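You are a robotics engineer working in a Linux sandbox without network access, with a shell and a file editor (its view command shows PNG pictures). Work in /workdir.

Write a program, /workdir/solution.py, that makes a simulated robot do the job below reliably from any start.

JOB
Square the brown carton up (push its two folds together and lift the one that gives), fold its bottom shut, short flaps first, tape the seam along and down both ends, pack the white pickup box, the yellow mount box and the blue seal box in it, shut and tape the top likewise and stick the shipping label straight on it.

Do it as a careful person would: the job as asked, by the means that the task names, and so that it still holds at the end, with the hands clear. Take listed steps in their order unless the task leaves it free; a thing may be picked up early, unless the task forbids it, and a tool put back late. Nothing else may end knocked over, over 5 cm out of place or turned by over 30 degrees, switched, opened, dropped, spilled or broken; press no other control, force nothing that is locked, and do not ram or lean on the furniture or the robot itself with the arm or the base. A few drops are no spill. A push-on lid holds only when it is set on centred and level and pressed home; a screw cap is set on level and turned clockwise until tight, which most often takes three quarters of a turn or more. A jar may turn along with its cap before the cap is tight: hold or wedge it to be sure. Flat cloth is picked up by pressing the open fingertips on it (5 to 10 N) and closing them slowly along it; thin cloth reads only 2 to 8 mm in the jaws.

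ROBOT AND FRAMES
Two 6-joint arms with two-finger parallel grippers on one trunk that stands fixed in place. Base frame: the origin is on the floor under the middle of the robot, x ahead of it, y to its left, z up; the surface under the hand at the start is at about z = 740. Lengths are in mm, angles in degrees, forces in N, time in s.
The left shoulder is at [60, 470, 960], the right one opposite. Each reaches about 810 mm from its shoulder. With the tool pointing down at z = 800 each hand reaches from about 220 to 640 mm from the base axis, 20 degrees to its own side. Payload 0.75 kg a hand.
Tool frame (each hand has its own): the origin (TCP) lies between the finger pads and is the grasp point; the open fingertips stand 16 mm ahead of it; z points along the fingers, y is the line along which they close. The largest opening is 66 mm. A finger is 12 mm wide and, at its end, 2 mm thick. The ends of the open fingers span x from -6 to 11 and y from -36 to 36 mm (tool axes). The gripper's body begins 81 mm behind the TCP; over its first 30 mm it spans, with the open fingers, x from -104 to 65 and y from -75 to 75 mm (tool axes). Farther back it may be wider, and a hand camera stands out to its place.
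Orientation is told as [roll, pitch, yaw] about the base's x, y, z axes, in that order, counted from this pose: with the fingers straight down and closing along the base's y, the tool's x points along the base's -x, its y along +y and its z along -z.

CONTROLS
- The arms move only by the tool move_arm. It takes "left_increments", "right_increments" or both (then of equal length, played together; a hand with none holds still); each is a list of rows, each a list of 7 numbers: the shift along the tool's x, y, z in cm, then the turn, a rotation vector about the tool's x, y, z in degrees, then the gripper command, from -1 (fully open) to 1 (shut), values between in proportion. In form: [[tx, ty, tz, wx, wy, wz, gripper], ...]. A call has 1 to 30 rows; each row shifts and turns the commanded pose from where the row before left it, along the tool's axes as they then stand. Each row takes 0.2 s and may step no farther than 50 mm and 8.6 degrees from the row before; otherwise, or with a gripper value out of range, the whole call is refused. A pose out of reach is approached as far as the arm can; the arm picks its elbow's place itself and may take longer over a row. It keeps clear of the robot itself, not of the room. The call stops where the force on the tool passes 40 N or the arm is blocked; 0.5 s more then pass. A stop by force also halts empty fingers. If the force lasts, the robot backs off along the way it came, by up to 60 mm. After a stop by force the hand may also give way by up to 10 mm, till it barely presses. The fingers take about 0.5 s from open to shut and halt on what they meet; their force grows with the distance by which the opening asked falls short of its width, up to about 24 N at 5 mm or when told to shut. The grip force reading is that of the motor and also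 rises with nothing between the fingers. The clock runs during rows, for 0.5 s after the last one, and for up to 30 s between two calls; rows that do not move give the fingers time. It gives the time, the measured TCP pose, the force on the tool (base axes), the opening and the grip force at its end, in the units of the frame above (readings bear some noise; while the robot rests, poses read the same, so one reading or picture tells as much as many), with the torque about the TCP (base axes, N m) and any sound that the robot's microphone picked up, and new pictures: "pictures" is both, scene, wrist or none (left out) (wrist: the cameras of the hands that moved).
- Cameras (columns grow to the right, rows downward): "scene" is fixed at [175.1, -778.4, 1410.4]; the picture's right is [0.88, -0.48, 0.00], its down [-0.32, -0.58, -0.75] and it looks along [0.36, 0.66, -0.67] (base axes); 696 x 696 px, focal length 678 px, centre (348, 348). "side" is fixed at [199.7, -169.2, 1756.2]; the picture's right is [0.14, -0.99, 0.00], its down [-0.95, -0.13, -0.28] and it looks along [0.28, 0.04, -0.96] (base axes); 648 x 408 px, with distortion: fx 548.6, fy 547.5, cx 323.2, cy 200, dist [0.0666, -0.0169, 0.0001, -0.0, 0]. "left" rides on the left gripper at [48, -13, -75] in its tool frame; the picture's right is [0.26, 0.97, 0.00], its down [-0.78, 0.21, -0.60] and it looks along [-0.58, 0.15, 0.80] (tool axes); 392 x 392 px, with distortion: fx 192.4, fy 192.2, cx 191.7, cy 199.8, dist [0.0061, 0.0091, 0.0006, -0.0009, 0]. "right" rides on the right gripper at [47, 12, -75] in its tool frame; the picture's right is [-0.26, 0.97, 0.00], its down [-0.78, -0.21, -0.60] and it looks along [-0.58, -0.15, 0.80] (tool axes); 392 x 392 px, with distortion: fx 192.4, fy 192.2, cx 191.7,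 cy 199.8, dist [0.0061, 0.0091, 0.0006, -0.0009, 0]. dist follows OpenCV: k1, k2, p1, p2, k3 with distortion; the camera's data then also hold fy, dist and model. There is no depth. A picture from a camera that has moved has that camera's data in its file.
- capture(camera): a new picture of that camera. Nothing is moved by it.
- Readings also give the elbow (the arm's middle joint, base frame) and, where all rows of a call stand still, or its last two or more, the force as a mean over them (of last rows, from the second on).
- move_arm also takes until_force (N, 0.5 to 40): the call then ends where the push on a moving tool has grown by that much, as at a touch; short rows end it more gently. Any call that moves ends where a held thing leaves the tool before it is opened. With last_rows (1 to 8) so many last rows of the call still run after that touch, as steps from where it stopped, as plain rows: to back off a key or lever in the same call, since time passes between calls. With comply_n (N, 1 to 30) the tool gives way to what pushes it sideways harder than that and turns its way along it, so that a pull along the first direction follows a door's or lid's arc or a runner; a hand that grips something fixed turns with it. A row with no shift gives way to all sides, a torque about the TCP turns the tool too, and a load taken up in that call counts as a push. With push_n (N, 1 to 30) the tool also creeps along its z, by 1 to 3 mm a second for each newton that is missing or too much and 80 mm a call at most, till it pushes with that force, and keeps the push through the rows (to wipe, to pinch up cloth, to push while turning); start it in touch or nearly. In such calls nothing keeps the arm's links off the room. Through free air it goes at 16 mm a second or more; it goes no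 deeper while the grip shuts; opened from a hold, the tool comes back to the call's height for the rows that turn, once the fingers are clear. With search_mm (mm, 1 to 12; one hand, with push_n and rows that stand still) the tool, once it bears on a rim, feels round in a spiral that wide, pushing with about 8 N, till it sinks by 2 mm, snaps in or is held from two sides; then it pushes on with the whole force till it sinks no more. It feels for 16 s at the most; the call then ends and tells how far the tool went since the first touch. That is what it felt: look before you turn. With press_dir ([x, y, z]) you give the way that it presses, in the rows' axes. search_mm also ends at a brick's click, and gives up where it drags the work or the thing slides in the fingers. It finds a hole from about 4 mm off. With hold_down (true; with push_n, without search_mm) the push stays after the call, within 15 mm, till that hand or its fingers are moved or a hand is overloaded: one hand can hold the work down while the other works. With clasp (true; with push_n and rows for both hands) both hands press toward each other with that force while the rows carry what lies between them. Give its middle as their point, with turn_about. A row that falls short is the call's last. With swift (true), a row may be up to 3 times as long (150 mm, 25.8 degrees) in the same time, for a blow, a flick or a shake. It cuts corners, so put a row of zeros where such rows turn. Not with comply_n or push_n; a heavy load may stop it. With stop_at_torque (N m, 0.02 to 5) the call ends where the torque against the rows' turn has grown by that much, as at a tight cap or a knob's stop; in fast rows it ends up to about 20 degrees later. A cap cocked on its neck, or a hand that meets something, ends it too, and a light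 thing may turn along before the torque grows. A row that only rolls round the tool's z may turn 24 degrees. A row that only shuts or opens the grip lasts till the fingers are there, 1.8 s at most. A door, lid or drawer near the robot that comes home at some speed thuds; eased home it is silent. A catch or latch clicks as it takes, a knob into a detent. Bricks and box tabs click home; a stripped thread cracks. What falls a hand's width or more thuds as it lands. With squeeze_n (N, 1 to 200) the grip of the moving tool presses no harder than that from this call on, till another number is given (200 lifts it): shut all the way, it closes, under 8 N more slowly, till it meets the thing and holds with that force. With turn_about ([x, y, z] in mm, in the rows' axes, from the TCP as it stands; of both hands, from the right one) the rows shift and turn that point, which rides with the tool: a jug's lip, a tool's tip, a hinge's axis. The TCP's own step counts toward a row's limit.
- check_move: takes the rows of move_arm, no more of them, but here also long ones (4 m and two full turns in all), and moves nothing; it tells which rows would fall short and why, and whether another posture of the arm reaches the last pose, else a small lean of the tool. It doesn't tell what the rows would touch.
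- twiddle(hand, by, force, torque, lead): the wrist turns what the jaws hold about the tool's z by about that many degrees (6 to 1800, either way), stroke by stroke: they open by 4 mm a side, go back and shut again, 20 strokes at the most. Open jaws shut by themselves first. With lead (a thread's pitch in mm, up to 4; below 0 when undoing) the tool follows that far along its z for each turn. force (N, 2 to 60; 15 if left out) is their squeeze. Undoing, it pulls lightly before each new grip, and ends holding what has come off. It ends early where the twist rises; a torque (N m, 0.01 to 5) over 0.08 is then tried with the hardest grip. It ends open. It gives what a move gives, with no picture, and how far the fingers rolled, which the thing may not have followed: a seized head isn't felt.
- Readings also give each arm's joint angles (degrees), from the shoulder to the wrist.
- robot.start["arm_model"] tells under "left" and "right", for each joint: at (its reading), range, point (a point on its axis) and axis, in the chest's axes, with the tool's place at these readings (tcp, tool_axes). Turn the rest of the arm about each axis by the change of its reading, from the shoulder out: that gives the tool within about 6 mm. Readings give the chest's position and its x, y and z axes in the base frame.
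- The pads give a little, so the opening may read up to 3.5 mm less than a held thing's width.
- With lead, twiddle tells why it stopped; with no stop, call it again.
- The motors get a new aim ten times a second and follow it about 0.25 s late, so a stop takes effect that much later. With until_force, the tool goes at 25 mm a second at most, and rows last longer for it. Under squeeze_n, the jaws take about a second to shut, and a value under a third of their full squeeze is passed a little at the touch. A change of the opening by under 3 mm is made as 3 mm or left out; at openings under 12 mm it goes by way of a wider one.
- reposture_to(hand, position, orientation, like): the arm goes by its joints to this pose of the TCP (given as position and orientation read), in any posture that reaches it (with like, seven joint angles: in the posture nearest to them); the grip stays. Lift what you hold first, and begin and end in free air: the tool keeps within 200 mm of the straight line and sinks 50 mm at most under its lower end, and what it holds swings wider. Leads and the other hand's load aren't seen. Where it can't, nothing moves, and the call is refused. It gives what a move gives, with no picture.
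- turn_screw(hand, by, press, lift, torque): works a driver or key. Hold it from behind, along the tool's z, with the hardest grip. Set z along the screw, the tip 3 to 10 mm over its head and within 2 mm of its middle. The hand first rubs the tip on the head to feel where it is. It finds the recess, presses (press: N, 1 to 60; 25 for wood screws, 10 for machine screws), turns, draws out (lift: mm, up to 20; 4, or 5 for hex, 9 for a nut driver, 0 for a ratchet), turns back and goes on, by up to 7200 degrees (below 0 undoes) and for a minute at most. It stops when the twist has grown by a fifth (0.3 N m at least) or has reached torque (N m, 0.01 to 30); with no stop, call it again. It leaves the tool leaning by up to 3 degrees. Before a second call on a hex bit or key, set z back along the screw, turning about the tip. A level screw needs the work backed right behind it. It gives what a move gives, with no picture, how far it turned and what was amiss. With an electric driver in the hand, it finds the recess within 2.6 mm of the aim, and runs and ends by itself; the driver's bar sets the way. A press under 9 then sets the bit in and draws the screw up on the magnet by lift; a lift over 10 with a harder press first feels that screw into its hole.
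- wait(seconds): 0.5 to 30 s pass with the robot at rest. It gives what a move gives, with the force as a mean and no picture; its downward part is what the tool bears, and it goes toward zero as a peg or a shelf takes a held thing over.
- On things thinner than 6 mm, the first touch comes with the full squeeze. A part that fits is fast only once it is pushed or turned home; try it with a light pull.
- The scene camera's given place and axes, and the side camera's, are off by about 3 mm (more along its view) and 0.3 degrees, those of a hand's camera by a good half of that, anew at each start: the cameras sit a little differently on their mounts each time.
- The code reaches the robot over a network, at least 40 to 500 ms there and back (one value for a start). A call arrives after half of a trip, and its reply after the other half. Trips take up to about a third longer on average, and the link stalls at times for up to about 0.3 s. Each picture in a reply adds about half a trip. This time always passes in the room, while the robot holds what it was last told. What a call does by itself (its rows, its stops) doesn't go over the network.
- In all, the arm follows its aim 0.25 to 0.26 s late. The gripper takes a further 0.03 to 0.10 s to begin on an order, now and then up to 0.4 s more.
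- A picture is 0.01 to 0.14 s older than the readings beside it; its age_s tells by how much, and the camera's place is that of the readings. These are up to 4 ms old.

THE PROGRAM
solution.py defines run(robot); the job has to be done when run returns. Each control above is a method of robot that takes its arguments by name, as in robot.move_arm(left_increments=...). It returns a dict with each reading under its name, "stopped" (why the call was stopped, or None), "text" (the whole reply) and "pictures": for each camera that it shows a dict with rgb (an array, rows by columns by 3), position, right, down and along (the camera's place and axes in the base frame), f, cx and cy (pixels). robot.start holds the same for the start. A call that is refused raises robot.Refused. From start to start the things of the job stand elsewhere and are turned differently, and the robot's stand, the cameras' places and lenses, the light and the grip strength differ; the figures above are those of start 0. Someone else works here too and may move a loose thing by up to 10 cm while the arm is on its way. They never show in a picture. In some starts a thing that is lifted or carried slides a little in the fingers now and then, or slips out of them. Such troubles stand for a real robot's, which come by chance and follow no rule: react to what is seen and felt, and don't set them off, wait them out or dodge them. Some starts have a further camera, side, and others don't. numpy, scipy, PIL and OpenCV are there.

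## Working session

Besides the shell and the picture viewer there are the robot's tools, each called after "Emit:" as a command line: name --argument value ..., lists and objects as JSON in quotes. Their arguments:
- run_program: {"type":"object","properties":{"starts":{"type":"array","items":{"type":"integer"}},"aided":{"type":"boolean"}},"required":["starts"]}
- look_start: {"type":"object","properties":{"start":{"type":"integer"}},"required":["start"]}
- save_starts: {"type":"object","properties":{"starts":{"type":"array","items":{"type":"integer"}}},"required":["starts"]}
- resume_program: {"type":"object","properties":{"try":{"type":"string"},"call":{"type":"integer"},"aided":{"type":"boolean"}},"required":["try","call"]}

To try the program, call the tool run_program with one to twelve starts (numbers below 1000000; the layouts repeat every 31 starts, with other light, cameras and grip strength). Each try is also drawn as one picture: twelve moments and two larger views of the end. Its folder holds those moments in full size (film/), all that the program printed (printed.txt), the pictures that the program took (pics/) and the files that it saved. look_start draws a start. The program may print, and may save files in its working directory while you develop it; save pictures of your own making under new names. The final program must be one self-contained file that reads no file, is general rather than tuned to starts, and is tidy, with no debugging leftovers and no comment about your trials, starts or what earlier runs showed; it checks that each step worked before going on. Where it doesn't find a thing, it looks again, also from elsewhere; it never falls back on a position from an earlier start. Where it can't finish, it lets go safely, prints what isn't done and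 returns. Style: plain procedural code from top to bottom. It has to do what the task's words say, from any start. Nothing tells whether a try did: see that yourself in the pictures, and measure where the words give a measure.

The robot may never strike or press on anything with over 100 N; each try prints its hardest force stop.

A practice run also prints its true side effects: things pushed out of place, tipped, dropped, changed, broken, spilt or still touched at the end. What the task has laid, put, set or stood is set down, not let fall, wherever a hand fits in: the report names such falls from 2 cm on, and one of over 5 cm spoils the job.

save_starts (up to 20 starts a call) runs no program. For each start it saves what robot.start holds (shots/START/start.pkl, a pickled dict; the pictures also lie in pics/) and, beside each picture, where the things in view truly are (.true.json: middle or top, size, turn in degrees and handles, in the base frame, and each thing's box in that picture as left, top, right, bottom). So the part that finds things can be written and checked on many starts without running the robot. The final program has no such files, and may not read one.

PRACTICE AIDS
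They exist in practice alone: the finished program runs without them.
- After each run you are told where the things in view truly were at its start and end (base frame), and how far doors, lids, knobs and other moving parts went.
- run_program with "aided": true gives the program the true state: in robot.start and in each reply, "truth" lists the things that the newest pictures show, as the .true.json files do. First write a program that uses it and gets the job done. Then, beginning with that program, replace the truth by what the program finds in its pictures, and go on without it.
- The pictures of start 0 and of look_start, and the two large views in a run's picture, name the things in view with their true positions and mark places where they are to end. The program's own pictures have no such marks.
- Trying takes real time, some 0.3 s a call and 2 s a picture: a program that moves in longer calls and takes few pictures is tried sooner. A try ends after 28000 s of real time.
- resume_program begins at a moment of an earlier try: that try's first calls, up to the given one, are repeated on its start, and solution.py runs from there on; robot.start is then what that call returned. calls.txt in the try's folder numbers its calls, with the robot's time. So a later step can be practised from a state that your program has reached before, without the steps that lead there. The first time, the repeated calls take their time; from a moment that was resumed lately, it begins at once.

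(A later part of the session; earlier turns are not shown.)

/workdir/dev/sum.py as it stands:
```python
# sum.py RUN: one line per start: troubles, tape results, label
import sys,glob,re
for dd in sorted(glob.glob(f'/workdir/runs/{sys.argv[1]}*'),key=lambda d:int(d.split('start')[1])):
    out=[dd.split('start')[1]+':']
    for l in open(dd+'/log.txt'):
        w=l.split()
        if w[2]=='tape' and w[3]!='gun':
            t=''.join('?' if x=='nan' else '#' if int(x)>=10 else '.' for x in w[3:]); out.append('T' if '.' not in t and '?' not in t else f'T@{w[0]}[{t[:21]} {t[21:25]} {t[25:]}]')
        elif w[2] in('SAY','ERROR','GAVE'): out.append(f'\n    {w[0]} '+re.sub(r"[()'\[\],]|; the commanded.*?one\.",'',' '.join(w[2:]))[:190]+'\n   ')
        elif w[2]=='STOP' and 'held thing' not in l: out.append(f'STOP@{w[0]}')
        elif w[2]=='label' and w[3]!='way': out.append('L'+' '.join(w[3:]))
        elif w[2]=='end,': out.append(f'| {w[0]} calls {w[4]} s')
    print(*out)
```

Emit:
run_program --starts '[243,245,247,253,254,255,256,257,258,259,260,261]' --aided true

```text
start 243: the program ran to its end; ended at 1876 s after 957 calls; force stops 0; side effects: none; picture: runs/102_start243/film.png
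truly, at the start (base frame, mm): white pickup box middle [380.0, -408.0, 757.0], turned 44.0 degrees; brown carton inside top [414.0, 39.0, 818.0], turned -90.0 degrees; yellow mount box middle [368.0, 284.0, 760.0], turned -10.0 degrees; blue seal box middle [388.0, 191.0, 755.0], turned 168.0 degrees; shipping label middle [490.0, -350.0, 815.0], turned -90.0 degrees; brown carton back bottom flap middle [370.0, -111.0, 751.0], turned to 0.0 degrees (shut 90.0, open 0.0); brown carton right bottom flap middle [374.0, -146.0, 744.0], turned to -0.0 degrees (shut 90.0, open 0.0); brown carton left bottom flap middle [374.0, 74.0, 748.0], turned to 0.0 degrees (shut 90.0, open 0.0); brown carton front bottom flap middle [370.0, 39.0, 742.0], turned to 0.0 degrees (shut 90.0, open 0.0); brown carton back wall middle [459.0, -111.0, 751.0], turned to 178.0 degrees (shut 90.0, open 0.0); brown carton right wall middle [458.0, -146.0, 744.0], turned to 2.0 degrees (shut 90.0, open 0.0); brown carton left wall middle [459.0, 74.0, 748.0], turned to 2.0 degrees (shut 90.0, open 0.0); brown carton back top flap middle [547.0, -111.0, 751.0], turned to 0.0 degrees (shut 90.0, open 0.0); brown carton right top flap middle [543.0, -146.0, 744.0], turned to -0.0 degrees (shut 90.0, open 0.0); brown carton left top flap middle [544.0, 74.0, 748.0], turned to 0.0 degrees (shut 90.0, open 0.0); red tape gun middle [524.0, 331.0, 769.0], turned -80.0 degrees
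truly, at the end (base frame, mm): brown carton middle [468.0, 12.0, 792.0], turned -91.0 degrees; white pickup box middle [358.0, -32.0, 764.0], turned -92.0 degrees; brown carton inside top [391.0, 14.0, 748.0], turned -91.0 degrees; yellow mount box middle [423.0, -40.0, 767.0], turned 92.0 degrees; blue seal box middle [392.0, 70.0, 762.0], turned 88.0 degrees; shipping label middle [359.0, 11.0, 845.0], turned -1.0 degrees; label feeder middle [516.0, -350.0, 777.0], turned -90.0 degrees
truly, parts that move: brown carton back bottom flap turns from 90 (shut) to 0 (open) degrees: 0 at the start, -0.4 to 90.3 on the way, 90 at the end; brown carton right bottom flap turns from 90 (shut) to 0 (open) degrees: -0 at the start, -0.2 to 102.2 on the way, 89.8 at the end; brown carton left bottom flap turns from 90 (shut) to 0 (open) degrees: 0 at the start, -0.3 to 103.1 on the way, 89.7 at the end; brown carton front bottom flap turns from 90 (shut) to 0 (open) degrees: 0 at the start, -3.5 to 90.3 on the way, 90 at the end; brown carton back wall turns from 90 (shut) to 0 (open) degrees: 178 at the start, 45 to 178 on the way, 92.6 at the end; brown carton right wall turns from 90 (shut) to 0 (open) degrees: 2 at the start, 2 to 135 on the way, 87.4 at the end; brown carton left wall turns from 90 (shut) to 0 (open) degrees: 2 at the start, 2 to 135 on the way, 87.4 at the end; brown carton back top flap turns from 90 (shut) to 0 (open) degrees: 0 at the start, -33.5 to 90.3 on the way, 90.3 at the end

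start 245: the program ran to its end; ended at 2449 s after 1223 calls; force stops 0; side effects: none; picture: runs/102_start245/film.png
truly, at the start (base frame, mm): brown carton middle [410.0, -148.0, 742.0], turned -85.0 degrees; white pickup box middle [392.0, -447.0, 757.0], turned 177.0 degrees; brown carton inside top [365.0, -152.0, 818.0], turned -85.0 degrees; yellow mount box middle [300.0, 214.0, 760.0], turned 137.0 degrees; blue seal box middle [281.0, 71.0, 755.0], turned -1.0 degrees; shipping label middle [532.0, -512.0, 815.0], turned -111.0 degrees; brown carton back wall middle [423.0, -297.0, 751.0], turned to 178.0 degrees (shut 90.0, open 0.0); brown carton right wall middle [426.0, -332.0, 744.0], turned to 2.0 degrees (shut 90.0, open 0.0); brown carton back bottom flap middle [334.0, -305.0, 751.0], turned to 0.0 degrees (shut 90.0, open 0.0); brown carton right bottom flap middle [341.0, -339.0, 744.0], turned to -0.0 degrees (shut 90.0, open 0.0); brown carton left bottom flap middle [322.0, -120.0, 748.0], turned to 0.0 degrees (shut 90.0, open 0.0); brown carton back top flap middle [511.0, -289.0, 751.0], turned to 0.0 degrees (shut 90.0, open 0.0); brown carton right top flap middle [510.0, -325.0, 744.0], turned to -0.0 degrees (shut 90.0, open 0.0); brown carton left wall middle [407.0, -113.0, 748.0], turned to 2.0 degrees (shut 90.0, open 0.0); brown carton front bottom flap middle [321.0, -155.0, 742.0], turned to 0.0 degrees (shut 90.0, open 0.0); red tape gun middle [469.0, 198.0, 769.0], turned -72.0 degrees
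truly, at the end (base frame, mm): brown carton middle [465.0, -111.0, 792.0], turned -92.0 degrees; white pickup box middle [356.0, -151.0, 764.0], turned -93.0 degrees; brown carton inside top [389.0, -108.0, 748.0], turned -92.0 degrees; yellow mount box middle [421.0, -165.0, 767.0], turned -93.0 degrees; blue seal box middle [393.0, -51.0, 762.0], turned 88.0 degrees; shipping label middle [359.0, -112.0, 845.0], turned -2.0 degrees; brown carton right top flap middle [384.0, -184.0, 839.0], turned to 89.9 degrees (shut 90.0, open 0.0); brown carton right wall middle [384.0, -223.0, 792.0], turned to 87.4 degrees (shut 90.0, open 0.0)
truly, parts that move: brown carton back wall turns from 90 (shut) to 0 (open) degrees: 178 at the start, 45 to 178 on the way, 92.6 at the end; brown carton right wall turns from 90 (shut) to 0 (open) degrees: 2 at the start, 2 to 135 on the way, 87.4 at the end; brown carton back bottom flap turns from 90 (shut) to 0 (open) degrees: 0 at the start, 0 to 90.3 on the way, 90 at the end; brown carton right bottom flap turns from 90 (shut) to 0 (open) degrees: -0 at the start, -0.1 to 102.3 on the way, 89.7 at the end; brown carton left bottom flap turns from 90 (shut) to 0 (open) degrees: 0 at the start, -0.2 to 103.9 on the way, 89.7 at the end; brown carton back top flap turns from 90 (shut) to 0 (open) degrees: 0 at the start, -33 to 90.3 on the way, 90.2 at the end; brown carton right top flap turns from 90 (shut) to 0 (open) degrees: -0 at the start, -0.3 to 99.9 on the way, 89.9 at the end; brown carton left wall turns from 90 (shut) to 0 (open) degrees: 2 at the start, 2 to 135 on the way, 87.4 at the end

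start 247: the program ran to its end; ended at 1821 s after 989 calls; force stops 0; side effects: none; picture: runs/102_start247/film.png
truly, at the start (base frame, mm): brown carton middle [460.0, -125.0, 742.0], turned -90.0 degrees; white pickup box middle [340.0, -550.0, 757.0], turned 18.0 degrees; brown carton inside top [415.0, -125.0, 818.0], turned -90.0 degrees; yellow mount box middle [348.0, 178.0, 760.0], turned -154.0 degrees; blue seal box middle [327.0, 30.0, 755.0], turned 56.0 degrees; shipping label middle [490.0, -500.0, 815.0], turned -90.0 degrees; brown carton left bottom flap middle [375.0, -90.0, 748.0], turned to 0.0 degrees (shut 90.0, open 0.0); brown carton left wall middle [460.0, -90.0, 748.0], turned to 2.0 degrees (shut 90.0, open 0.0); brown carton front bottom flap middle [371.0, -125.0, 742.0], turned to 0.0 degrees (shut 90.0, open 0.0); red tape gun middle [524.0, 181.0, 769.0], turned -80.0 degrees; brown carton back bottom flap middle [371.0, -275.0, 751.0], turned to 0.0 degrees (shut 90.0, open 0.0); brown carton left top flap middle [545.0, -90.0, 748.0], turned to 0.0 degrees (shut 90.0, open 0.0); brown carton back wall middle [460.0, -275.0, 751.0], turned to 178.0 degrees (shut 90.0, open 0.0); label feeder middle [516.0, -500.0, 777.0], turned -90.0 degrees; brown carton front top flap middle [549.0, -125.0, 742.0], turned to 0.0 degrees (shut 90.0, open 0.0); brown carton right top flap middle [545.0, -310.0, 744.0], turned to -0.0 degrees (shut 90.0, open 0.0)
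truly, at the end (base frame, mm): brown carton middle [461.0, 11.0, 792.0], turned -93.0 degrees; white pickup box middle [350.0, -29.0, 764.0], turned 86.0 degrees; brown carton inside top [384.0, 14.0, 748.0], turned -93.0 degrees; yellow mount box middle [418.0, -41.0, 767.0], turned -93.0 degrees; blue seal box middle [392.0, 67.0, 762.0], turned -91.0 degrees; shipping label middle [352.0, 11.0, 845.0], turned -2.0 degrees; label feeder middle [516.0, -500.0, 777.0], turned -90.0 degrees
truly, parts that move: brown carton left bottom flap turns from 90 (shut) to 0 (open) degrees: 0 at the start, -0.3 to 104.9 on the way, 89.7 at the end; brown carton left wall turns from 90 (shut) to 0 (open) degrees: 2 at the start, 2 to 135 on the way, 88.8 at the end; brown carton front bottom flap turns from 90 (shut) to 0 (open) degrees: 0 at the start, -3.7 to 90.3 on the way, 90 at the end; brown carton back bottom flap turns from 90 (shut) to 0 (open) degrees: 0 at the start, 0 to 90.3 on the way, 90 at the end; brown carton left top flap turns from 90 (shut) to 0 (open) degrees: 0 at the start, -0.5 to 99.6 on the way, 90 at the end; brown carton back wall turns from 90 (shut) to 0 (open) degrees: 178 at the start, 45 to 178 on the way, 91.2 at the end; brown carton front top flap turns from 90 (shut) to 0 (open) degrees: 0 at the start, -39.7 to 90.3 on the way, 90.2 at the end; brown carton right top flap turns from 90 (shut) to 0 (open) degrees: -0 at the start, -0.2 to 100.4 on the way, 90 at the end

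start 253: the program ran to its end; ended at 2045 s after 1035 calls; force stops 0; side effects: none; picture: runs/102_start253/film.png
truly, at the start (base frame, mm): brown carton middle [460.0, -75.0, 742.0], turned -90.0 degrees; white pickup box middle [364.0, -401.0, 757.0], turned 100.0 degrees; brown carton inside top [415.0, -75.0, 818.0], turned -90.0 degrees; yellow mount box middle [383.0, 258.0, 760.0], turned -71.0 degrees; blue seal box middle [341.0, 111.0, 755.0], turned -126.0 degrees; shipping label middle [490.0, -450.0, 815.0], turned -90.0 degrees; brown carton left bottom flap middle [375.0, -40.0, 748.0], turned to 0.0 degrees (shut 90.0, open 0.0); brown carton right bottom flap middle [375.0, -260.0, 744.0], turned to -0.0 degrees (shut 90.0, open 0.0); brown carton back bottom flap middle [371.0, -225.0, 751.0], turned to 0.0 degrees (shut 90.0, open 0.0); brown carton right wall middle [460.0, -260.0, 744.0], turned to 2.0 degrees (shut 90.0, open 0.0); brown carton back wall middle [460.0, -225.0, 751.0], turned to 178.0 degrees (shut 90.0, open 0.0); label feeder middle [516.0, -450.0, 777.0], turned -90.0 degrees; brown carton front bottom flap middle [371.0, -75.0, 742.0], turned to 0.0 degrees (shut 90.0, open 0.0); brown carton left wall middle [460.0, -40.0, 748.0], turned to 2.0 degrees (shut 90.0, open 0.0); brown carton right top flap middle [545.0, -260.0, 744.0], turned to -0.0 degrees (shut 90.0, open 0.0); brown carton back top flap middle [549.0, -225.0, 751.0], turned to 0.0 degrees (shut 90.0, open 0.0)
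truly, at the end (base frame, mm): brown carton middle [468.0, -54.0, 792.0], turned -91.0 degrees; white pickup box middle [358.0, -100.0, 764.0], turned -91.0 degrees; brown carton inside top [392.0, -53.0, 748.0], turned -91.0 degrees; yellow mount box middle [425.0, -107.0, 767.0], turned 89.0 degrees; blue seal box middle [396.0, 2.0, 762.0], turned 179.0 degrees; shipping label middle [359.0, -54.0, 845.0], turned -1.0 degrees; label feeder middle [516.0, -450.0, 777.0], turned -90.0 degrees
truly, parts that move: brown carton left bottom flap turns from 90 (shut) to 0 (open) degrees: 0 at the start, -0.5 to 103.1 on the way, 89.7 at the end; brown carton right bottom flap turns from 90 (shut) to 0 (open) degrees: -0 at the start, -0 to 105.8 on the way, 89.8 at the end; brown carton back bottom flap turns from 90 (shut) to 0 (open) degrees: 0 at the start, 0 to 90.3 on the way, 90 at the end; brown carton right wall turns from 90 (shut) to 0 (open) degrees: 2 at the start, 2 to 100.8 on the way, 88.1 at the end; brown carton back wall turns from 90 (shut) to 0 (open) degrees: 178 at the start, 45 to 178 on the way, 91.9 at the end; brown carton front bottom flap turns from 90 (shut) to 0 (open) degrees: 0 at the start, -3.8 to 90.3 on the way, 90 at the end; brown carton left wall turns from 90 (shut) to 0 (open) degrees: 2 at the start, 2 to 135 on the way, 88.1 at the end; brown carton right top flap turns from 90 (shut) to 0 (open) degrees: -0 at the start, -0.1 to 100.3 on the way, 90 at the end

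start 254: the program ran to its end; ended at 1816 s after 967 calls; force stops 0; side effects: none; picture: runs/102_start254/film.png
truly, at the start (base frame, mm): brown carton middle [509.0, -112.0, 742.0], turned -105.0 degrees; white pickup box middle [442.0, -482.0, 757.0], turned 73.0 degrees; brown carton inside top [466.0, -101.0, 818.0], turned -105.0 degrees; yellow mount box middle [405.0, 211.0, 760.0], turned 155.0 degrees; blue seal box middle [411.0, 115.0, 755.0], turned 85.0 degrees; shipping label middle [613.0, -426.0, 815.0], turned -96.0 degrees; brown carton back bottom flap middle [385.0, -235.0, 751.0], turned to 0.0 degrees (shut 90.0, open 0.0); brown carton left bottom flap middle [436.0, -57.0, 748.0], turned to 0.0 degrees (shut 90.0, open 0.0); brown carton back wall middle [471.0, -257.0, 751.0], turned to 178.0 degrees (shut 90.0, open 0.0); brown carton front bottom flap middle [423.0, -90.0, 742.0], turned to 0.0 degrees (shut 90.0, open 0.0); brown carton left wall middle [518.0, -78.0, 748.0], turned to 2.0 degrees (shut 90.0, open 0.0); brown carton back top flap middle [557.0, -280.0, 751.0], turned to 0.0 degrees (shut 90.0, open 0.0); brown carton left top flap middle [600.0, -100.0, 748.0], turned to 0.0 degrees (shut 90.0, open 0.0); brown carton front top flap middle [595.0, -135.0, 742.0], turned to 0.0 degrees (shut 90.0, open 0.0); label feeder middle [639.0, -429.0, 777.0], turned -96.0 degrees; red tape gun middle [627.0, 249.0, 769.0], turned -84.0 degrees
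truly, at the end (base frame, mm): brown carton middle [497.0, 28.0, 792.0], turned -90.0 degrees; white pickup box middle [390.0, -21.0, 764.0], turned -90.0 degrees; brown carton inside top [421.0, 27.0, 748.0], turned -90.0 degrees; yellow mount box middle [457.0, -23.0, 767.0], turned -84.0 degrees; blue seal box middle [422.0, 80.0, 762.0], turned 1.0 degrees; shipping label middle [390.0, 22.0, 845.0], turned 0.0 degrees
truly, parts that move: brown carton back bottom flap turns from 90 (shut) to 0 (open) degrees: 0 at the start, 0 to 90.3 on the way, 90 at the end; brown carton left bottom flap turns from 90 (shut) to 0 (open) degrees: 0 at the start, 0 to 102.4 on the way, 89.7 at the end; brown carton back wall turns from 90 (shut) to 0 (open) degrees: 178 at the start, 45 to 178 on the way, 92.6 at the end; brown carton front bottom flap turns from 90 (shut) to 0 (open) degrees: 0 at the start, -4 to 90.4 on the way, 90 at the end; brown carton left wall turns from 90 (shut) to 0 (open) degrees: 2 at the start, 2 to 135 on the way, 87.4 at the end; brown carton back top flap turns from 90 (shut) to 0 (open) degrees: 0 at the start, -31 to 90.3 on the way, 90.3 at the end; brown carton left top flap turns from 90 (shut) to 0 (open) degrees: 0 at the start, -0.3 to 99.9 on the way, 90 at the end; brown carton front top flap turns from 90 (shut) to 0 (open) degrees: 0 at the start, -39.7 to 90.3 on the way, 90.2 at the end

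start 255: the program ran to its end; ended at 1770 s after 953 calls; force stops 0; side effects: none; picture: runs/102_start255/film.png
truly, at the start (base frame, mm): brown carton middle [460.0, 75.0, 742.0], turned -90.0 degrees; white pickup box middle [398.0, -383.0, 757.0], turned 113.0 degrees; brown carton inside top [415.0, 75.0, 818.0], turned -90.0 degrees; yellow mount box middle [371.0, 434.0, 760.0], turned 31.0 degrees; blue seal box middle [345.0, 225.0, 755.0], turned -74.0 degrees; shipping label middle [490.0, -300.0, 815.0], turned -90.0 degrees; brown carton left bottom flap middle [375.0, 110.0, 748.0], turned to 0.0 degrees (shut 90.0, open 0.0); brown carton front bottom flap middle [371.0, 75.0, 742.0], turned to 0.0 degrees (shut 90.0, open 0.0); brown carton left wall middle [460.0, 110.0, 748.0], turned to 2.0 degrees (shut 90.0, open 0.0); brown carton back bottom flap middle [371.0, -75.0, 751.0], turned to 0.0 degrees (shut 90.0, open 0.0); brown carton left top flap middle [545.0, 110.0, 748.0], turned to 0.0 degrees (shut 90.0, open 0.0); brown carton front top flap middle [549.0, 75.0, 742.0], turned to 0.0 degrees (shut 90.0, open 0.0); brown carton back wall middle [460.0, -75.0, 751.0], turned to 178.0 degrees (shut 90.0, open 0.0); red tape gun middle [524.0, 381.0, 769.0], turned -80.0 degrees; brown carton back top flap middle [549.0, -75.0, 751.0], turned to 0.0 degrees (shut 90.0, open 0.0); label feeder middle [516.0, -300.0, 777.0], turned -90.0 degrees
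truly, at the end (base frame, mm): brown carton middle [465.0, 4.0, 792.0], turned -93.0 degrees; white pickup box middle [356.0, -39.0, 764.0], turned -92.0 degrees; brown carton inside top [388.0, 7.0, 748.0], turned -93.0 degrees; yellow mount box middle [418.0, -50.0, 767.0], turned -93.0 degrees; blue seal box middle [390.0, 58.0, 762.0], turned 178.0 degrees; shipping label middle [356.0, 6.0, 845.0], turned -2.0 degrees; red tape gun middle [523.0, 382.0, 769.0], turned -80.0 degrees
truly, parts that move: brown carton left bottom flap turns from 90 (shut) to 0 (open) degrees: 0 at the start, -0.2 to 101 on the way, 89.7 at the end; brown carton front bottom flap turns from 90 (shut) to 0 (open) degrees: 0 at the start, -4.1 to 90.3 on the way, 90 at the end; brown carton left wall turns from 90 (shut) to 0 (open) degrees: 2 at the start, 2 to 135 on the way, 87.5 at the end; brown carton back bottom flap turns from 90 (shut) to 0 (open) degrees: 0 at the start, -0.7 to 90.3 on the way, 90 at the end; brown carton left top flap turns from 90 (shut) to 0 (open) degrees: 0 at the start, -0.2 to 99.7 on the way, 90 at the end; brown carton front top flap turns from 90 (shut) to 0 (open) degrees: 0 at the start, -37.4 to 90.3 on the way, 90.2 at the end; brown carton back wall turns from 90 (shut) to 0 (open) degrees: 178 at the start, 45 to 178 on the way, 92.5 at the end; brown carton back top flap turns from 90 (shut) to 0 (open) degrees: 0 at the start, -32.2 to 90.3 on the way, 90.3 at the end

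start 256: the program ran to its end; ended at 1991 s after 922 calls; force stops 0; side effects: none; picture: runs/102_start256/film.png
truly, at the start (base frame, mm): brown carton middle [443.0, 37.0, 742.0], turned -80.0 degrees; white pickup box middle [434.0, -318.0, 757.0], turned -114.0 degrees; brown carton inside top [399.0, 29.0, 818.0], turned -80.0 degrees; yellow mount box middle [485.0, 354.0, 760.0], turned -49.0 degrees; blue seal box middle [413.0, 200.0, 755.0], turned -87.0 degrees; shipping label middle [607.0, -313.0, 815.0], turned -113.0 degrees; brown carton back bottom flap middle [381.0, -126.0, 751.0], turned to 0.0 degrees (shut 90.0, open 0.0); brown carton back wall middle [468.0, -111.0, 751.0], turned to 178.0 degrees (shut 90.0, open 0.0); brown carton front bottom flap middle [356.0, 22.0, 742.0], turned to 0.0 degrees (shut 90.0, open 0.0); brown carton left bottom flap middle [354.0, 57.0, 748.0], turned to 0.0 degrees (shut 90.0, open 0.0); brown carton left wall middle [437.0, 72.0, 748.0], turned to 2.0 degrees (shut 90.0, open 0.0); brown carton back top flap middle [556.0, -96.0, 751.0], turned to 0.0 degrees (shut 90.0, open 0.0); brown carton front top flap middle [531.0, 52.0, 742.0], turned to 0.0 degrees (shut 90.0, open 0.0); brown carton left top flap middle [521.0, 86.0, 748.0], turned to 0.0 degrees (shut 90.0, open 0.0); label feeder middle [631.0, -323.0, 777.0], turned -113.0 degrees
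truly, at the end (base frame, mm): brown carton middle [490.0, 26.0, 792.0], turned -93.0 degrees; white pickup box middle [378.0, -16.0, 764.0], turned 86.0 degrees; brown carton inside top [413.0, 30.0, 748.0], turned -93.0 degrees; yellow mount box middle [445.0, -21.0, 767.0], turned 87.0 degrees; blue seal box middle [418.0, 87.0, 762.0], turned 177.0 degrees; shipping label middle [379.0, 30.0, 845.0], turned -2.0 degrees
truly, parts that move: brown carton back bottom flap turns from 90 (shut) to 0 (open) degrees: 0 at the start, 0 to 90.3 on the way, 90 at the end; brown carton back wall turns from 90 (shut) to 0 (open) degrees: 178 at the start, 45 to 178 on the way, 92.6 at the end; brown carton front bottom flap turns from 90 (shut) to 0 (open) degrees: 0 at the start, -4.2 to 90.3 on the way, 90 at the end; brown carton left bottom flap turns from 90 (shut) to 0 (open) degrees: 0 at the start, -0.3 to 101.1 on the way, 89.7 at the end; brown carton left wall turns from 90 (shut) to 0 (open) degrees: 2 at the start, 2 to 135 on the way, 87.4 at the end; brown carton back top flap turns from 90 (shut) to 0 (open) degrees: 0 at the start, -32.1 to 90.3 on the way, 90.3 at the end; brown carton front top flap turns from 90 (shut) to 0 (open) degrees: 0 at the start, -39.8 to 90.3 on the way, 90.2 at the end; brown carton left top flap turns from 90 (shut) to 0 (open) degrees: 0 at the start, -0.5 to 99.7 on the way, 90 at the end

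start 257: the program ran to its end; ended at 2252 s after 962 calls; force stops 0; side effects: none; picture: runs/102_start257/film.png
truly, at the start (base frame, mm): white pickup box middle [359.0, -340.0, 757.0], turned -74.0 degrees; brown carton inside top [358.0, -3.0, 818.0], turned -88.0 degrees; yellow mount box middle [294.0, 331.0, 760.0], turned 106.0 degrees; blue seal box middle [379.0, 214.0, 755.0], turned -120.0 degrees; shipping label middle [485.0, -380.0, 815.0], turned -99.0 degrees; brown carton left bottom flap middle [316.0, 30.0, 748.0], turned to 0.0 degrees (shut 90.0, open 0.0); brown carton back bottom flap middle [320.0, -155.0, 751.0], turned to 0.0 degrees (shut 90.0, open 0.0); brown carton left wall middle [401.0, 34.0, 748.0], turned to 2.0 degrees (shut 90.0, open 0.0); brown carton back wall middle [408.0, -151.0, 751.0], turned to 178.0 degrees (shut 90.0, open 0.0); brown carton front bottom flap middle [313.0, -5.0, 742.0], turned to 0.0 degrees (shut 90.0, open 0.0); brown carton left top flap middle [486.0, 37.0, 748.0], turned to 0.0 degrees (shut 90.0, open 0.0); brown carton back top flap middle [497.0, -148.0, 751.0], turned to 0.0 degrees (shut 90.0, open 0.0); brown carton front top flap middle [491.0, 2.0, 742.0], turned to 0.0 degrees (shut 90.0, open 0.0); red tape gun middle [516.0, 338.0, 769.0], turned -82.0 degrees; label feeder middle [511.0, -384.0, 777.0], turned -99.0 degrees; leaflet middle [675.0, -55.0, 873.0], turned -94.0 degrees
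truly, at the end (base frame, mm): brown carton middle [467.0, 6.0, 792.0], turned -93.0 degrees; white pickup box middle [357.0, -34.0, 764.0], turned 88.0 degrees; brown carton inside top [391.0, 10.0, 748.0], turned -93.0 degrees; yellow mount box middle [422.0, -38.0, 767.0], turned -92.0 degrees; blue seal box middle [396.0, 65.0, 762.0], turned -93.0 degrees; shipping label middle [359.0, 5.0, 845.0], turned -3.0 degrees; label feeder middle [511.0, -384.0, 777.0], turned -99.0 degrees
truly, parts that move: brown carton left bottom flap turns from 90 (shut) to 0 (open) degrees: 0 at the start, -0.9 to 99.9 on the way, 89.7 at the end; brown carton back bottom flap turns from 90 (shut) to 0 (open) degrees: 0 at the start, 0 to 90.3 on the way, 90 at the end; brown carton left wall turns from 90 (shut) to 0 (open) degrees: 2 at the start, 2 to 135 on the way, 87.5 at the end; brown carton back wall turns from 90 (shut) to 0 (open) degrees: 178 at the start, 45 to 178 on the way, 92.5 at the end; brown carton front bottom flap turns from 90 (shut) to 0 (open) degrees: 0 at the start, -4.3 to 90.3 on the way, 90 at the end; brown carton left top flap turns from 90 (shut) to 0 (open) degrees: 0 at the start, -0.8 to 100 on the way, 90 at the end; brown carton back top flap turns from 90 (shut) to 0 (open) degrees: 0 at the start, -32.4 to 90.3 on the way, 90.3 at the end; brown carton front top flap turns from 90 (shut) to 0 (open) degrees: 0 at the start, -40 to 90.3 on the way, 90.2 at the end

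start 258: the program ran to its end; ended at 2144 s after 946 calls; force stops 0; side effects: none; picture: runs/102_start258/film.png
truly, at the start (base frame, mm): brown carton middle [388.0, -107.0, 742.0], turned -87.0 degrees; white pickup box middle [309.0, -508.0, 757.0], turned -71.0 degrees; brown carton inside top [344.0, -109.0, 818.0], turned -87.0 degrees; yellow mount box middle [366.0, 218.0, 760.0], turned 34.0 degrees; blue seal box middle [341.0, 96.0, 755.0], turned -35.0 degrees; shipping label middle [568.0, -398.0, 815.0], turned -95.0 degrees; brown carton back wall middle [396.0, -257.0, 751.0], turned to 178.0 degrees (shut 90.0, open 0.0); brown carton back bottom flap middle [307.0, -261.0, 751.0], turned to 0.0 degrees (shut 90.0, open 0.0); brown carton back top flap middle [484.0, -252.0, 751.0], turned to 0.0 degrees (shut 90.0, open 0.0); brown carton left wall middle [387.0, -72.0, 748.0], turned to 2.0 degrees (shut 90.0, open 0.0); brown carton left bottom flap middle [302.0, -76.0, 748.0], turned to 0.0 degrees (shut 90.0, open 0.0); brown carton left top flap middle [471.0, -68.0, 748.0], turned to 0.0 degrees (shut 90.0, open 0.0); brown carton front bottom flap middle [300.0, -111.0, 742.0], turned to 0.0 degrees (shut 90.0, open 0.0); brown carton front top flap middle [477.0, -102.0, 742.0], turned to 0.0 degrees (shut 90.0, open 0.0); label feeder middle [594.0, -400.0, 777.0], turned -95.0 degrees; red tape gun middle [549.0, 229.0, 769.0], turned -78.0 degrees
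truly, at the end (base frame, mm): brown carton middle [468.0, 4.0, 792.0], turned -94.0 degrees; white pickup box middle [360.0, -34.0, 764.0], turned 85.0 degrees; brown carton inside top [392.0, 8.0, 748.0], turned -94.0 degrees; yellow mount box middle [420.0, -44.0, 767.0], turned -93.0 degrees; blue seal box middle [394.0, 64.0, 762.0], turned -92.0 degrees; shipping label middle [359.0, 4.0, 845.0], turned -3.0 degrees
truly, parts that move: brown carton back wall turns from 90 (shut) to 0 (open) degrees: 178 at the start, 45 to 178 on the way, 92.6 at the end; brown carton back bottom flap turns from 90 (shut) to 0 (open) degrees: 0 at the start, 0 to 90.3 on the way, 90 at the end; brown carton back top flap turns from 90 (shut) to 0 (open) degrees: 0 at the start, -32.6 to 90.3 on the way, 90.3 at the end; brown carton left wall turns from 90 (shut) to 0 (open) degrees: 2 at the start, 2 to 135 on the way, 87.4 at the end; brown carton left bottom flap turns from 90 (shut) to 0 (open) degrees: 0 at the start, -0.4 to 101.7 on the way, 89.7 at the end; brown carton left top flap turns from 90 (shut) to 0 (open) degrees: 0 at the start, -1.3 to 100.2 on the way, 90 at the end; brown carton front bottom flap turns from 90 (shut) to 0 (open) degrees: 0 at the start, -4 to 90.3 on the way, 90 at the end; brown carton front top flap turns from 90 (shut) to 0 (open) degrees: 0 at the start, -38.2 to 90.3 on the way, 90.2 at the end

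start 259: the program ran to its end; ended at 2043 s after 975 calls; force stops 0; side effects: none; picture: runs/102_start259/film.png
truly, at the start (base frame, mm): brown carton middle [438.0, 26.0, 742.0], turned -88.0 degrees; white pickup box middle [414.0, -323.0, 757.0], turned -148.0 degrees; brown carton inside top [394.0, 25.0, 818.0], turned -88.0 degrees; yellow mount box middle [362.0, 305.0, 760.0], turned 116.0 degrees; blue seal box middle [354.0, 201.0, 755.0], turned -170.0 degrees; shipping label middle [575.0, -299.0, 815.0], turned -72.0 degrees; brown carton left bottom flap middle [353.0, 59.0, 748.0], turned to 0.0 degrees (shut 90.0, open 0.0); brown carton back bottom flap middle [354.0, -126.0, 751.0], turned to 0.0 degrees (shut 90.0, open 0.0); brown carton left wall middle [438.0, 61.0, 748.0], turned to 2.0 degrees (shut 90.0, open 0.0); brown carton front bottom flap middle [350.0, 24.0, 742.0], turned to 0.0 degrees (shut 90.0, open 0.0); brown carton back wall middle [442.0, -123.0, 751.0], turned to 178.0 degrees (shut 90.0, open 0.0); brown carton left top flap middle [522.0, 64.0, 748.0], turned to 0.0 degrees (shut 90.0, open 0.0); red tape gun middle [541.0, 344.0, 769.0], turned -75.0 degrees; brown carton front top flap middle [527.0, 29.0, 742.0], turned to 0.0 degrees (shut 90.0, open 0.0); brown carton back top flap middle [531.0, -121.0, 751.0], turned to 0.0 degrees (shut 90.0, open 0.0); label feeder middle [600.0, -291.0, 777.0], turned -72.0 degrees
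truly, at the end (base frame, mm): brown carton middle [465.0, 7.0, 792.0], turned -92.0 degrees; white pickup box middle [353.0, -36.0, 764.0], turned 87.0 degrees; brown carton inside top [388.0, 10.0, 748.0], turned -92.0 degrees; yellow mount box middle [420.0, -45.0, 767.0], turned -93.0 degrees; blue seal box middle [393.0, 63.0, 762.0], turned -93.0 degrees; shipping label middle [357.0, 7.0, 845.0], turned -2.0 degrees
truly, parts that move: brown carton left bottom flap turns from 90 (shut) to 0 (open) degrees: 0 at the start, 0 to 103.4 on the way, 89.7 at the end; brown carton back bottom flap turns from 90 (shut) to 0 (open) degrees: 0 at the start, 0 to 90.3 on the way, 90 at the end; brown carton left wall turns from 90 (shut) to 0 (open) degrees: 2 at the start, 2 to 135 on the way, 87.4 at the end; brown carton front bottom flap turns from 90 (shut) to 0 (open) degrees: 0 at the start, -4.1 to 90.3 on the way, 90 at the end; brown carton back wall turns from 90 (shut) to 0 (open) degrees: 178 at the start, 45 to 178 on the way, 92.6 at the end; brown carton left top flap turns from 90 (shut) to 0 (open) degrees: 0 at the start, -0.1 to 99.7 on the way, 90 at the end; brown carton front top flap turns from 90 (shut) to 0 (open) degrees: 0 at the start, -39.5 to 90.3 on the way, 90.2 at the end; brown carton back top flap turns from 90 (shut) to 0 (open) degrees: 0 at the start, -33.5 to 90.3 on the way, 90.3 at the end

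start 260: the program ran to its end; ended at 1931 s after 962 calls; force stops 0; side effects: none; picture: runs/102_start260/film.png
truly, at the start (base frame, mm): brown carton middle [417.0, 6.0, 742.0], turned -112.0 degrees; white pickup box middle [289.0, -322.0, 757.0], turned -85.0 degrees; brown carton inside top [375.0, 22.0, 818.0], turned -112.0 degrees; yellow mount box middle [343.0, 438.0, 760.0], turned 130.0 degrees; blue seal box middle [317.0, 235.0, 755.0], turned -102.0 degrees; shipping label middle [571.0, -317.0, 815.0], turned -68.0 degrees; brown carton back wall middle [361.0, -134.0, 751.0], turned to 178.0 degrees (shut 90.0, open 0.0); brown carton back bottom flap middle [278.0, -101.0, 751.0], turned to 0.0 degrees (shut 90.0, open 0.0); brown carton back top flap middle [443.0, -167.0, 751.0], turned to 0.0 degrees (shut 90.0, open 0.0); brown carton front bottom flap middle [334.0, 39.0, 742.0], turned to 0.0 degrees (shut 90.0, open 0.0); brown carton left wall middle [430.0, 38.0, 748.0], turned to 2.0 degrees (shut 90.0, open 0.0); brown carton left bottom flap middle [351.0, 70.0, 748.0], turned to 0.0 degrees (shut 90.0, open 0.0); brown carton front top flap middle [499.0, -28.0, 742.0], turned to 0.0 degrees (shut 90.0, open 0.0); brown carton left top flap middle [509.0, 6.0, 748.0], turned to 0.0 degrees (shut 90.0, open 0.0); label feeder middle [595.0, -307.0, 777.0], turned -68.0 degrees; red tape gun middle [497.0, 347.0, 769.0], turned -84.0 degrees
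truly, at the end (base frame, mm): brown carton middle [463.0, 9.0, 792.0], turned -91.0 degrees; white pickup box middle [354.0, -34.0, 764.0], turned 89.0 degrees; brown carton inside top [386.0, 11.0, 748.0], turned -91.0 degrees; yellow mount box middle [419.0, -44.0, 767.0], turned 91.0 degrees; blue seal box middle [388.0, 63.0, 762.0], turned 178.0 degrees; shipping label middle [356.0, 8.0, 845.0], turned -1.0 degrees; red tape gun middle [495.0, 347.0, 769.0], turned -83.0 degrees
truly, parts that move: brown carton back wall turns from 90 (shut) to 0 (open) degrees: 178 at the start, 45 to 178 on the way, 92.6 at the end; brown carton back bottom flap turns from 90 (shut) to 0 (open) degrees: 0 at the start, 0 to 90.3 on the way, 90 at the end; brown carton back top flap turns from 90 (shut) to 0 (open) degrees: 0 at the start, -33.8 to 90.3 on the way, 90.3 at the end; brown carton front bottom flap turns from 90 (shut) to 0 (open) degrees: 0 at the start, -3.8 to 90.3 on the way, 90 at the end; brown carton left wall turns from 90 (shut) to 0 (open) degrees: 2 at the start, 2 to 135 on the way, 87.4 at the end; brown carton left bottom flap turns from 90 (shut) to 0 (open) degrees: 0 at the start, 0 to 102 on the way, 89.7 at the end; brown carton front top flap turns from 90 (shut) to 0 (open) degrees: 0 at the start, -37.9 to 90.3 on the way, 90.2 at the end; brown carton left top flap turns from 90 (shut) to 0 (open) degrees: 0 at the start, 0 to 99.6 on the way, 90 at the end

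start 261: the program ran to its end; ended at 2369 s after 1073 calls; force stops 0; side effects: none; picture: runs/102_start261/film.png
truly, at the start (base frame, mm): brown carton middle [394.0, -102.0, 742.0], turned -60.0 degrees; white pickup box middle [357.0, -459.0, 757.0], turned -115.0 degrees; brown carton inside top [355.0, -124.0, 818.0], turned -60.0 degrees; yellow mount box middle [319.0, 206.0, 760.0], turned -63.0 degrees; blue seal box middle [336.0, 86.0, 755.0], turned -145.0 degrees; shipping label middle [480.0, -476.0, 815.0], turned -60.0 degrees; brown carton back bottom flap middle [391.0, -276.0, 751.0], turned to 0.0 degrees (shut 90.0, open 0.0); label feeder middle [502.0, -463.0, 777.0], turned -60.0 degrees; brown carton back wall middle [468.0, -232.0, 751.0], turned to 178.0 degrees (shut 90.0, open 0.0); brown carton left bottom flap middle [303.0, -113.0, 748.0], turned to 0.0 degrees (shut 90.0, open 0.0); brown carton left wall middle [377.0, -71.0, 748.0], turned to 2.0 degrees (shut 90.0, open 0.0); brown carton back top flap middle [545.0, -188.0, 751.0], turned to 0.0 degrees (shut 90.0, open 0.0); brown carton front bottom flap middle [317.0, -146.0, 742.0], turned to 0.0 degrees (shut 90.0, open 0.0); brown carton left top flap middle [450.0, -30.0, 748.0], turned to 0.0 degrees (shut 90.0, open 0.0); brown carton front top flap middle [471.0, -58.0, 742.0], turned to 0.0 degrees (shut 90.0, open 0.0); leaflet middle [759.0, -278.0, 873.0], turned -80.0 degrees
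truly, at the end (base frame, mm): brown carton middle [468.0, -43.0, 792.0], turned -91.0 degrees; white pickup box middle [358.0, -85.0, 764.0], turned 89.0 degrees; yellow mount box middle [425.0, -95.0, 767.0], turned 89.0 degrees; blue seal box middle [396.0, 14.0, 762.0], turned -90.0 degrees; shipping label middle [361.0, -44.0, 845.0], turned -1.0 degrees; label feeder middle [502.0, -463.0, 777.0], turned -60.0 degrees
truly, parts that move: brown carton back bottom flap turns from 90 (shut) to 0 (open) degrees: 0 at the start, -0.3 to 90.3 on the way, 90 at the end; brown carton back wall turns from 90 (shut) to 0 (open) degrees: 178 at the start, 45 to 178 on the way, 91.5 at the end; brown carton left bottom flap turns from 90 (shut) to 0 (open) degrees: 0 at the start, -0.2 to 100.7 on the way, 89.7 at the end; brown carton left wall turns from 90 (shut) to 0 (open) degrees: 2 at the start, 2 to 135 on the way, 88.5 at the end; brown carton back top flap turns from 90 (shut) to 0 (open) degrees: 0 at the start, -33.8 to 90.3 on the way, 90.3 at the end; brown carton front bottom flap turns from 90 (shut) to 0 (open) degrees: 0 at the start, -3.4 to 90.3 on the way, 90 at the end; brown carton left top flap turns from 90 (shut) to 0 (open) degrees: 0 at the start, 0 to 100 on the way, 89.9 at the end; brown carton front top flap turns from 90 (shut) to 0 (open) degrees: 0 at the start, -38.9 to 90.3 on the way, 90.2 at the end
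```

```bash
cd /workdir; cp bak/final_102.py solution.py; ls runs | tail -14; cd dev; python3 sum.py 102 2>&1 | cut -c1-220 | head -80
```

```text
099_start252
101_start132
102_start243
102_start245
102_start247
102_start253
102_start254
102_start255
102_start256
102_start257
102_start258
102_start259
102_start260
102_start261
243: Lfeeder [488 -352 -0] 2 err [-2 -2 -0] T T Lfeeder [487 -353 -0] 2 err [-3 -3 -0] Lfeeder [0 0 0] 0.00 err [-454 349 0] L[-2 2 1] 0.86 | 957 calls 3657 s
245: Lfeeder [533 -511 -21] 2 err [1 1 -0] T 
    840 SAY Taking it up again: the tape gun slipped out of the left hand. pick 1291 move 387 check_grips 297
    T@964[##################### #### ....] T Lfeeder [533 -511 -21] 2 err [1 1 -0] Lfeeder [0 0 0] 0.00 err [-498 499 21] L[-2 -0 0] 0.78 | 1223 calls 4998 s
247: Lfeeder [490 -502 -1] 2 err [0 -2 -1] T T Lfeeder [491 -503 -1] 2 err [1 -3 -1] Lfeeder [0 0 0] 0.00 err [-452 499 0] L[-2 2 0] 0.86 | 989 calls 3662 s
253: Lfeeder [490 -448 -0] 2 err [-0 2 -0] 
    158 SAY Taking it up again: the yellow box slipped out of the left hand. <lambda> 1373 put 1328 travel 575 move 387 check_grips 297
    T T Lfeeder [490 -447 -0] 2 err [-0 3 -0] Lfeeder [0 0 0] 0.00 err [-454 447 0] L[-0 2 0] 0.85 | 1035 calls 4005 s
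254: Lfeeder [608 -424 -6] 2 err [-5 2 -0] T T Lfeeder [609 -424 -6] 2 err [-4 2 0] Lfeeder [0 0 0] 0.00 err [-576 423 6] L[-4 0 -179] 0.78 | 967 calls 3659 s
255: Lfeeder [495 -295 0] 2 err [5 5 0] T T Lfeeder [495 -295 0] 2 err [5 5 0] Lfeeder [0 0 0] 0.00 err [-453 300 0] L[-2 2 1] 0.87 | 953 calls 3508 s
256: Lfeeder [605 -312 -23] 2 err [-2 1 -0] T T Lfeeder [604 -312 -23] 2 err [-3 1 -0] Lfeeder [0 0 0] 0.00 err [-572 300 23] L[-2 4 1] 0.60 | 922 calls 3936 s
257: Lfeeder [491 -378 -8] 2 err [6 2 1] T T Lfeeder [490 -378 -8] 2 err [5 2 1] Lfeeder [0 0 0] 0.00 err [-448 375 9] L[-4 2 0] 0.87 | 962 calls 4300 s
258: Lfeeder [572 -390 -4] 2 err [4 8 1] T T Lfeeder [572 -389 -4] 2 err [4 9 1] Lfeeder [0 0 0] 0.00 err [-532 395 5] L[-4 -0 1] 0.83 | 946 calls 4191 s
259: Lfeeder [577 -300 18] 2 err [2 -1 -0] T 
    608 SAY Could not pack the boxes: the yellow box slipped out of the left hand. pack_boxes 2179 pack 2134 pick 1291 move 387 check_grips 297
    T Lfeeder [577 -299 18] 2 err [2 0 0] Lfeeder [0 0 0] 0.00 err [-540 312 -18] L[-2 -0 0] 0.89 | 975 calls 4002 s
260: Lfeeder [573 -315 22] 2 err [2 2 0] T T Lfeeder [574 -315 22] 2 err [3 2 0] Lfeeder [0 0 0] 0.00 err [-537 331 -22] L[-2 -0 0] 0.90 | 962 calls 3845 s
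261: Lfeeder [472 -481 29] 2 err [-8 -5 -1] 
    113 SAY Taking it up again: the tape gun slipped out of the left hand. <lambda> 1373 put 1328 travel 575 move 387 check_grips 297
    
    173 SAY Taking it up again: the blue box slipped out of the left hand. <lambda> 1373 put 1328 travel 575 move 387 check_grips 297
    T T Lfeeder [471 -482 29] 2 err [-9 -6 -1] Lfeeder [595 -438 -83] 0.95 err [148 53 67] L[-2 -0 -0] 0.73 | 1073 calls 4498 s
```

```bash
cd /workdir/dev; cat chk.py; cat corners.py; cat l
```

```text
# chk.py RUN [first n] : montage of the tape checks (bottom, top) and the label of each try
import sys,glob,cv2,json,numpy as np,os
S=int(os.environ.get('S',215)); rows=[]
dirs=sorted(glob.glob(f'/workdir/runs/{sys.argv[1]}*'),key=lambda d:int(d.split('start')[1]))
if len(sys.argv)>2: dirs=dirs[int(sys.argv[2]):int(sys.argv[2])+int(sys.argv[3])]
for d in dirs:
    F=sorted((int(os.path.basename(f).split('_')[0]),f) for f in glob.glob(d+'/pics/*.png')); F=[x for x in F if x[0]>200]
    J=[json.load(open(f[:-4]+'.json')) for _,f in F]; side=[f.split('_')[-1][0] for _,f in F]
    checks=[i for i in range(len(F)-3) if side[i:i+4]==list('llrr') and F[i+3][0]-F[i][0]<26 and J[i]['position'][1]-J[i+2]['position'][1]>380 and abs(J[i+1]['position'][1]-J[i+3]['position'][1])<400 and J[i+1]['position'][2]>J[i]['position'][2]-40 and abs(J[i]['position'][2]-J[i+2]['position'][2])<90]
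    bottom=[i for i in checks if F[i][0]<F[checks[0]][0]+300]; top=[i for i in checks if i not in bottom]
    print(d.split('start')[1],'bottom',[F[i][0] for i in bottom],'top',[F[i][0] for i in top])
    pick=[]
    for c in (bottom,top): pick+=[c[-1],c[-1]+1,c[-1]+2] if c else [None]*3
    lab=[i for i in range(top[-1]+4,len(F)) if side[i]=='l' and abs(J[i]['position'][1])<170 and J[i]['position'][2]<1130 and J[i]['position'][0]<420] if top else []
    pick.append(lab[-1] if lab else None); row=[]
    for i in pick:
        im=np.zeros((S,S,3),np.uint8) if i is None else cv2.resize(cv2.imread(F[i][1])[:300,46:346],(S,S),interpolation=cv2.INTER_AREA)
        if i is not None: cv2.putText(im,d.split('start')[1]+' '+str(F[i][0]),(3,S-6),0,.5,(0,0,255),1)
        row.append(im)
    rows.append(np.hstack(row))
cv2.imwrite('/tmp/a.png',np.vstack(rows))
# corners.py RUN : zoom on the four taped corners of each try (last bottom check, last top check)
import sys,glob,cv2,json,numpy as np,os
rows=[]
for d in sorted(glob.glob(f'/workdir/runs/{sys.argv[1]}*'),key=lambda d:int(d.split('start')[1])):
    F=sorted((int(os.path.basename(f).split('_')[0]),f) for f in glob.glob(d+'/pics/*.png')); F=[x for x in F if x[0]>200 and 'scene' not in x[1]]
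    J=[json.load(open(f[:-4]+'.json')) for _,f in F]; side=[f.split('_')[-1][0] for _,f in F]
    checks=[i for i in range(len(F)-3) if side[i:i+4]==list('llrr') and F[i+3][0]-F[i][0]<26 and J[i]['position'][1]-J[i+2]['position'][1]>380 and abs(J[i+1]['position'][1]-J[i+3]['position'][1])<400 and J[i+1]['position'][2]>J[i]['position'][2]-40 and abs(J[i]['position'][2]-J[i+2]['position'][2])<90]
    bottom=[i for i in checks if F[i][0]<F[checks[0]][0]+300]; top=[i for i in checks if i not in bottom]; row=[]
    for c in (bottom,top):
        for k,(x,y) in ((0,(185,104)),(2,(198,104))):
            im=cv2.resize(cv2.imread(F[c[-1]+k][1])[y-48:y+48,x-48:x+48],(185,185),interpolation=cv2.INTER_CUBIC).astype(np.float32)
            im=np.clip(im*min(2.0,190/np.median(im[...,2])),0,255).astype(np.uint8)
            cv2.putText(im,d.split('start')[1]+' '+'BT'[c is top]+'far' *(k==0)+'near'*(k==2),(3,14),0,.5,(255,0,0),1); row.append(im)
    rows.append(np.hstack(row))
rows+=[0*rows[0]]*(len(rows)%2)
cv2.imwrite('/tmp/a.png',np.vstack([np.hstack(rows[i:i+2]) for i in range(0,len(rows),2)]))
#!/bin/bash
# l RUN[_startN] [grep pattern] [tail]
for d in /workdir/runs/$1*; do echo "== $(basename $d)"; grep -E "${2:-.}" $d/log.txt | cut -c1-${W:-170} | tail -${3:-60}; done
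```

```bash
cd /workdir/dev; python3 corners.py 102; cp /tmp/a.png /tmp/c102.png; S=200 python3 chk.py 102 0 6; cp /tmp/a.png /tmp/k1.png; S=200 python3 chk.py 102 6 6; cp /tmp/a.png /tmp/k2.png
```

```text
243 bottom [517] top [906]
245 bottom [576] top [1001, 1152]
247 bottom [547] top [942]
253 bottom [565] top [962]
254 bottom [553] top [943]
255 bottom [504] top [900]
256 bottom [502] top [896]
257 bottom [527] top [916]
258 bottom [515] top [902]
259 bottom [518] top [949]
260 bottom [515] top [914]
261 bottom [589] top [1002]
```

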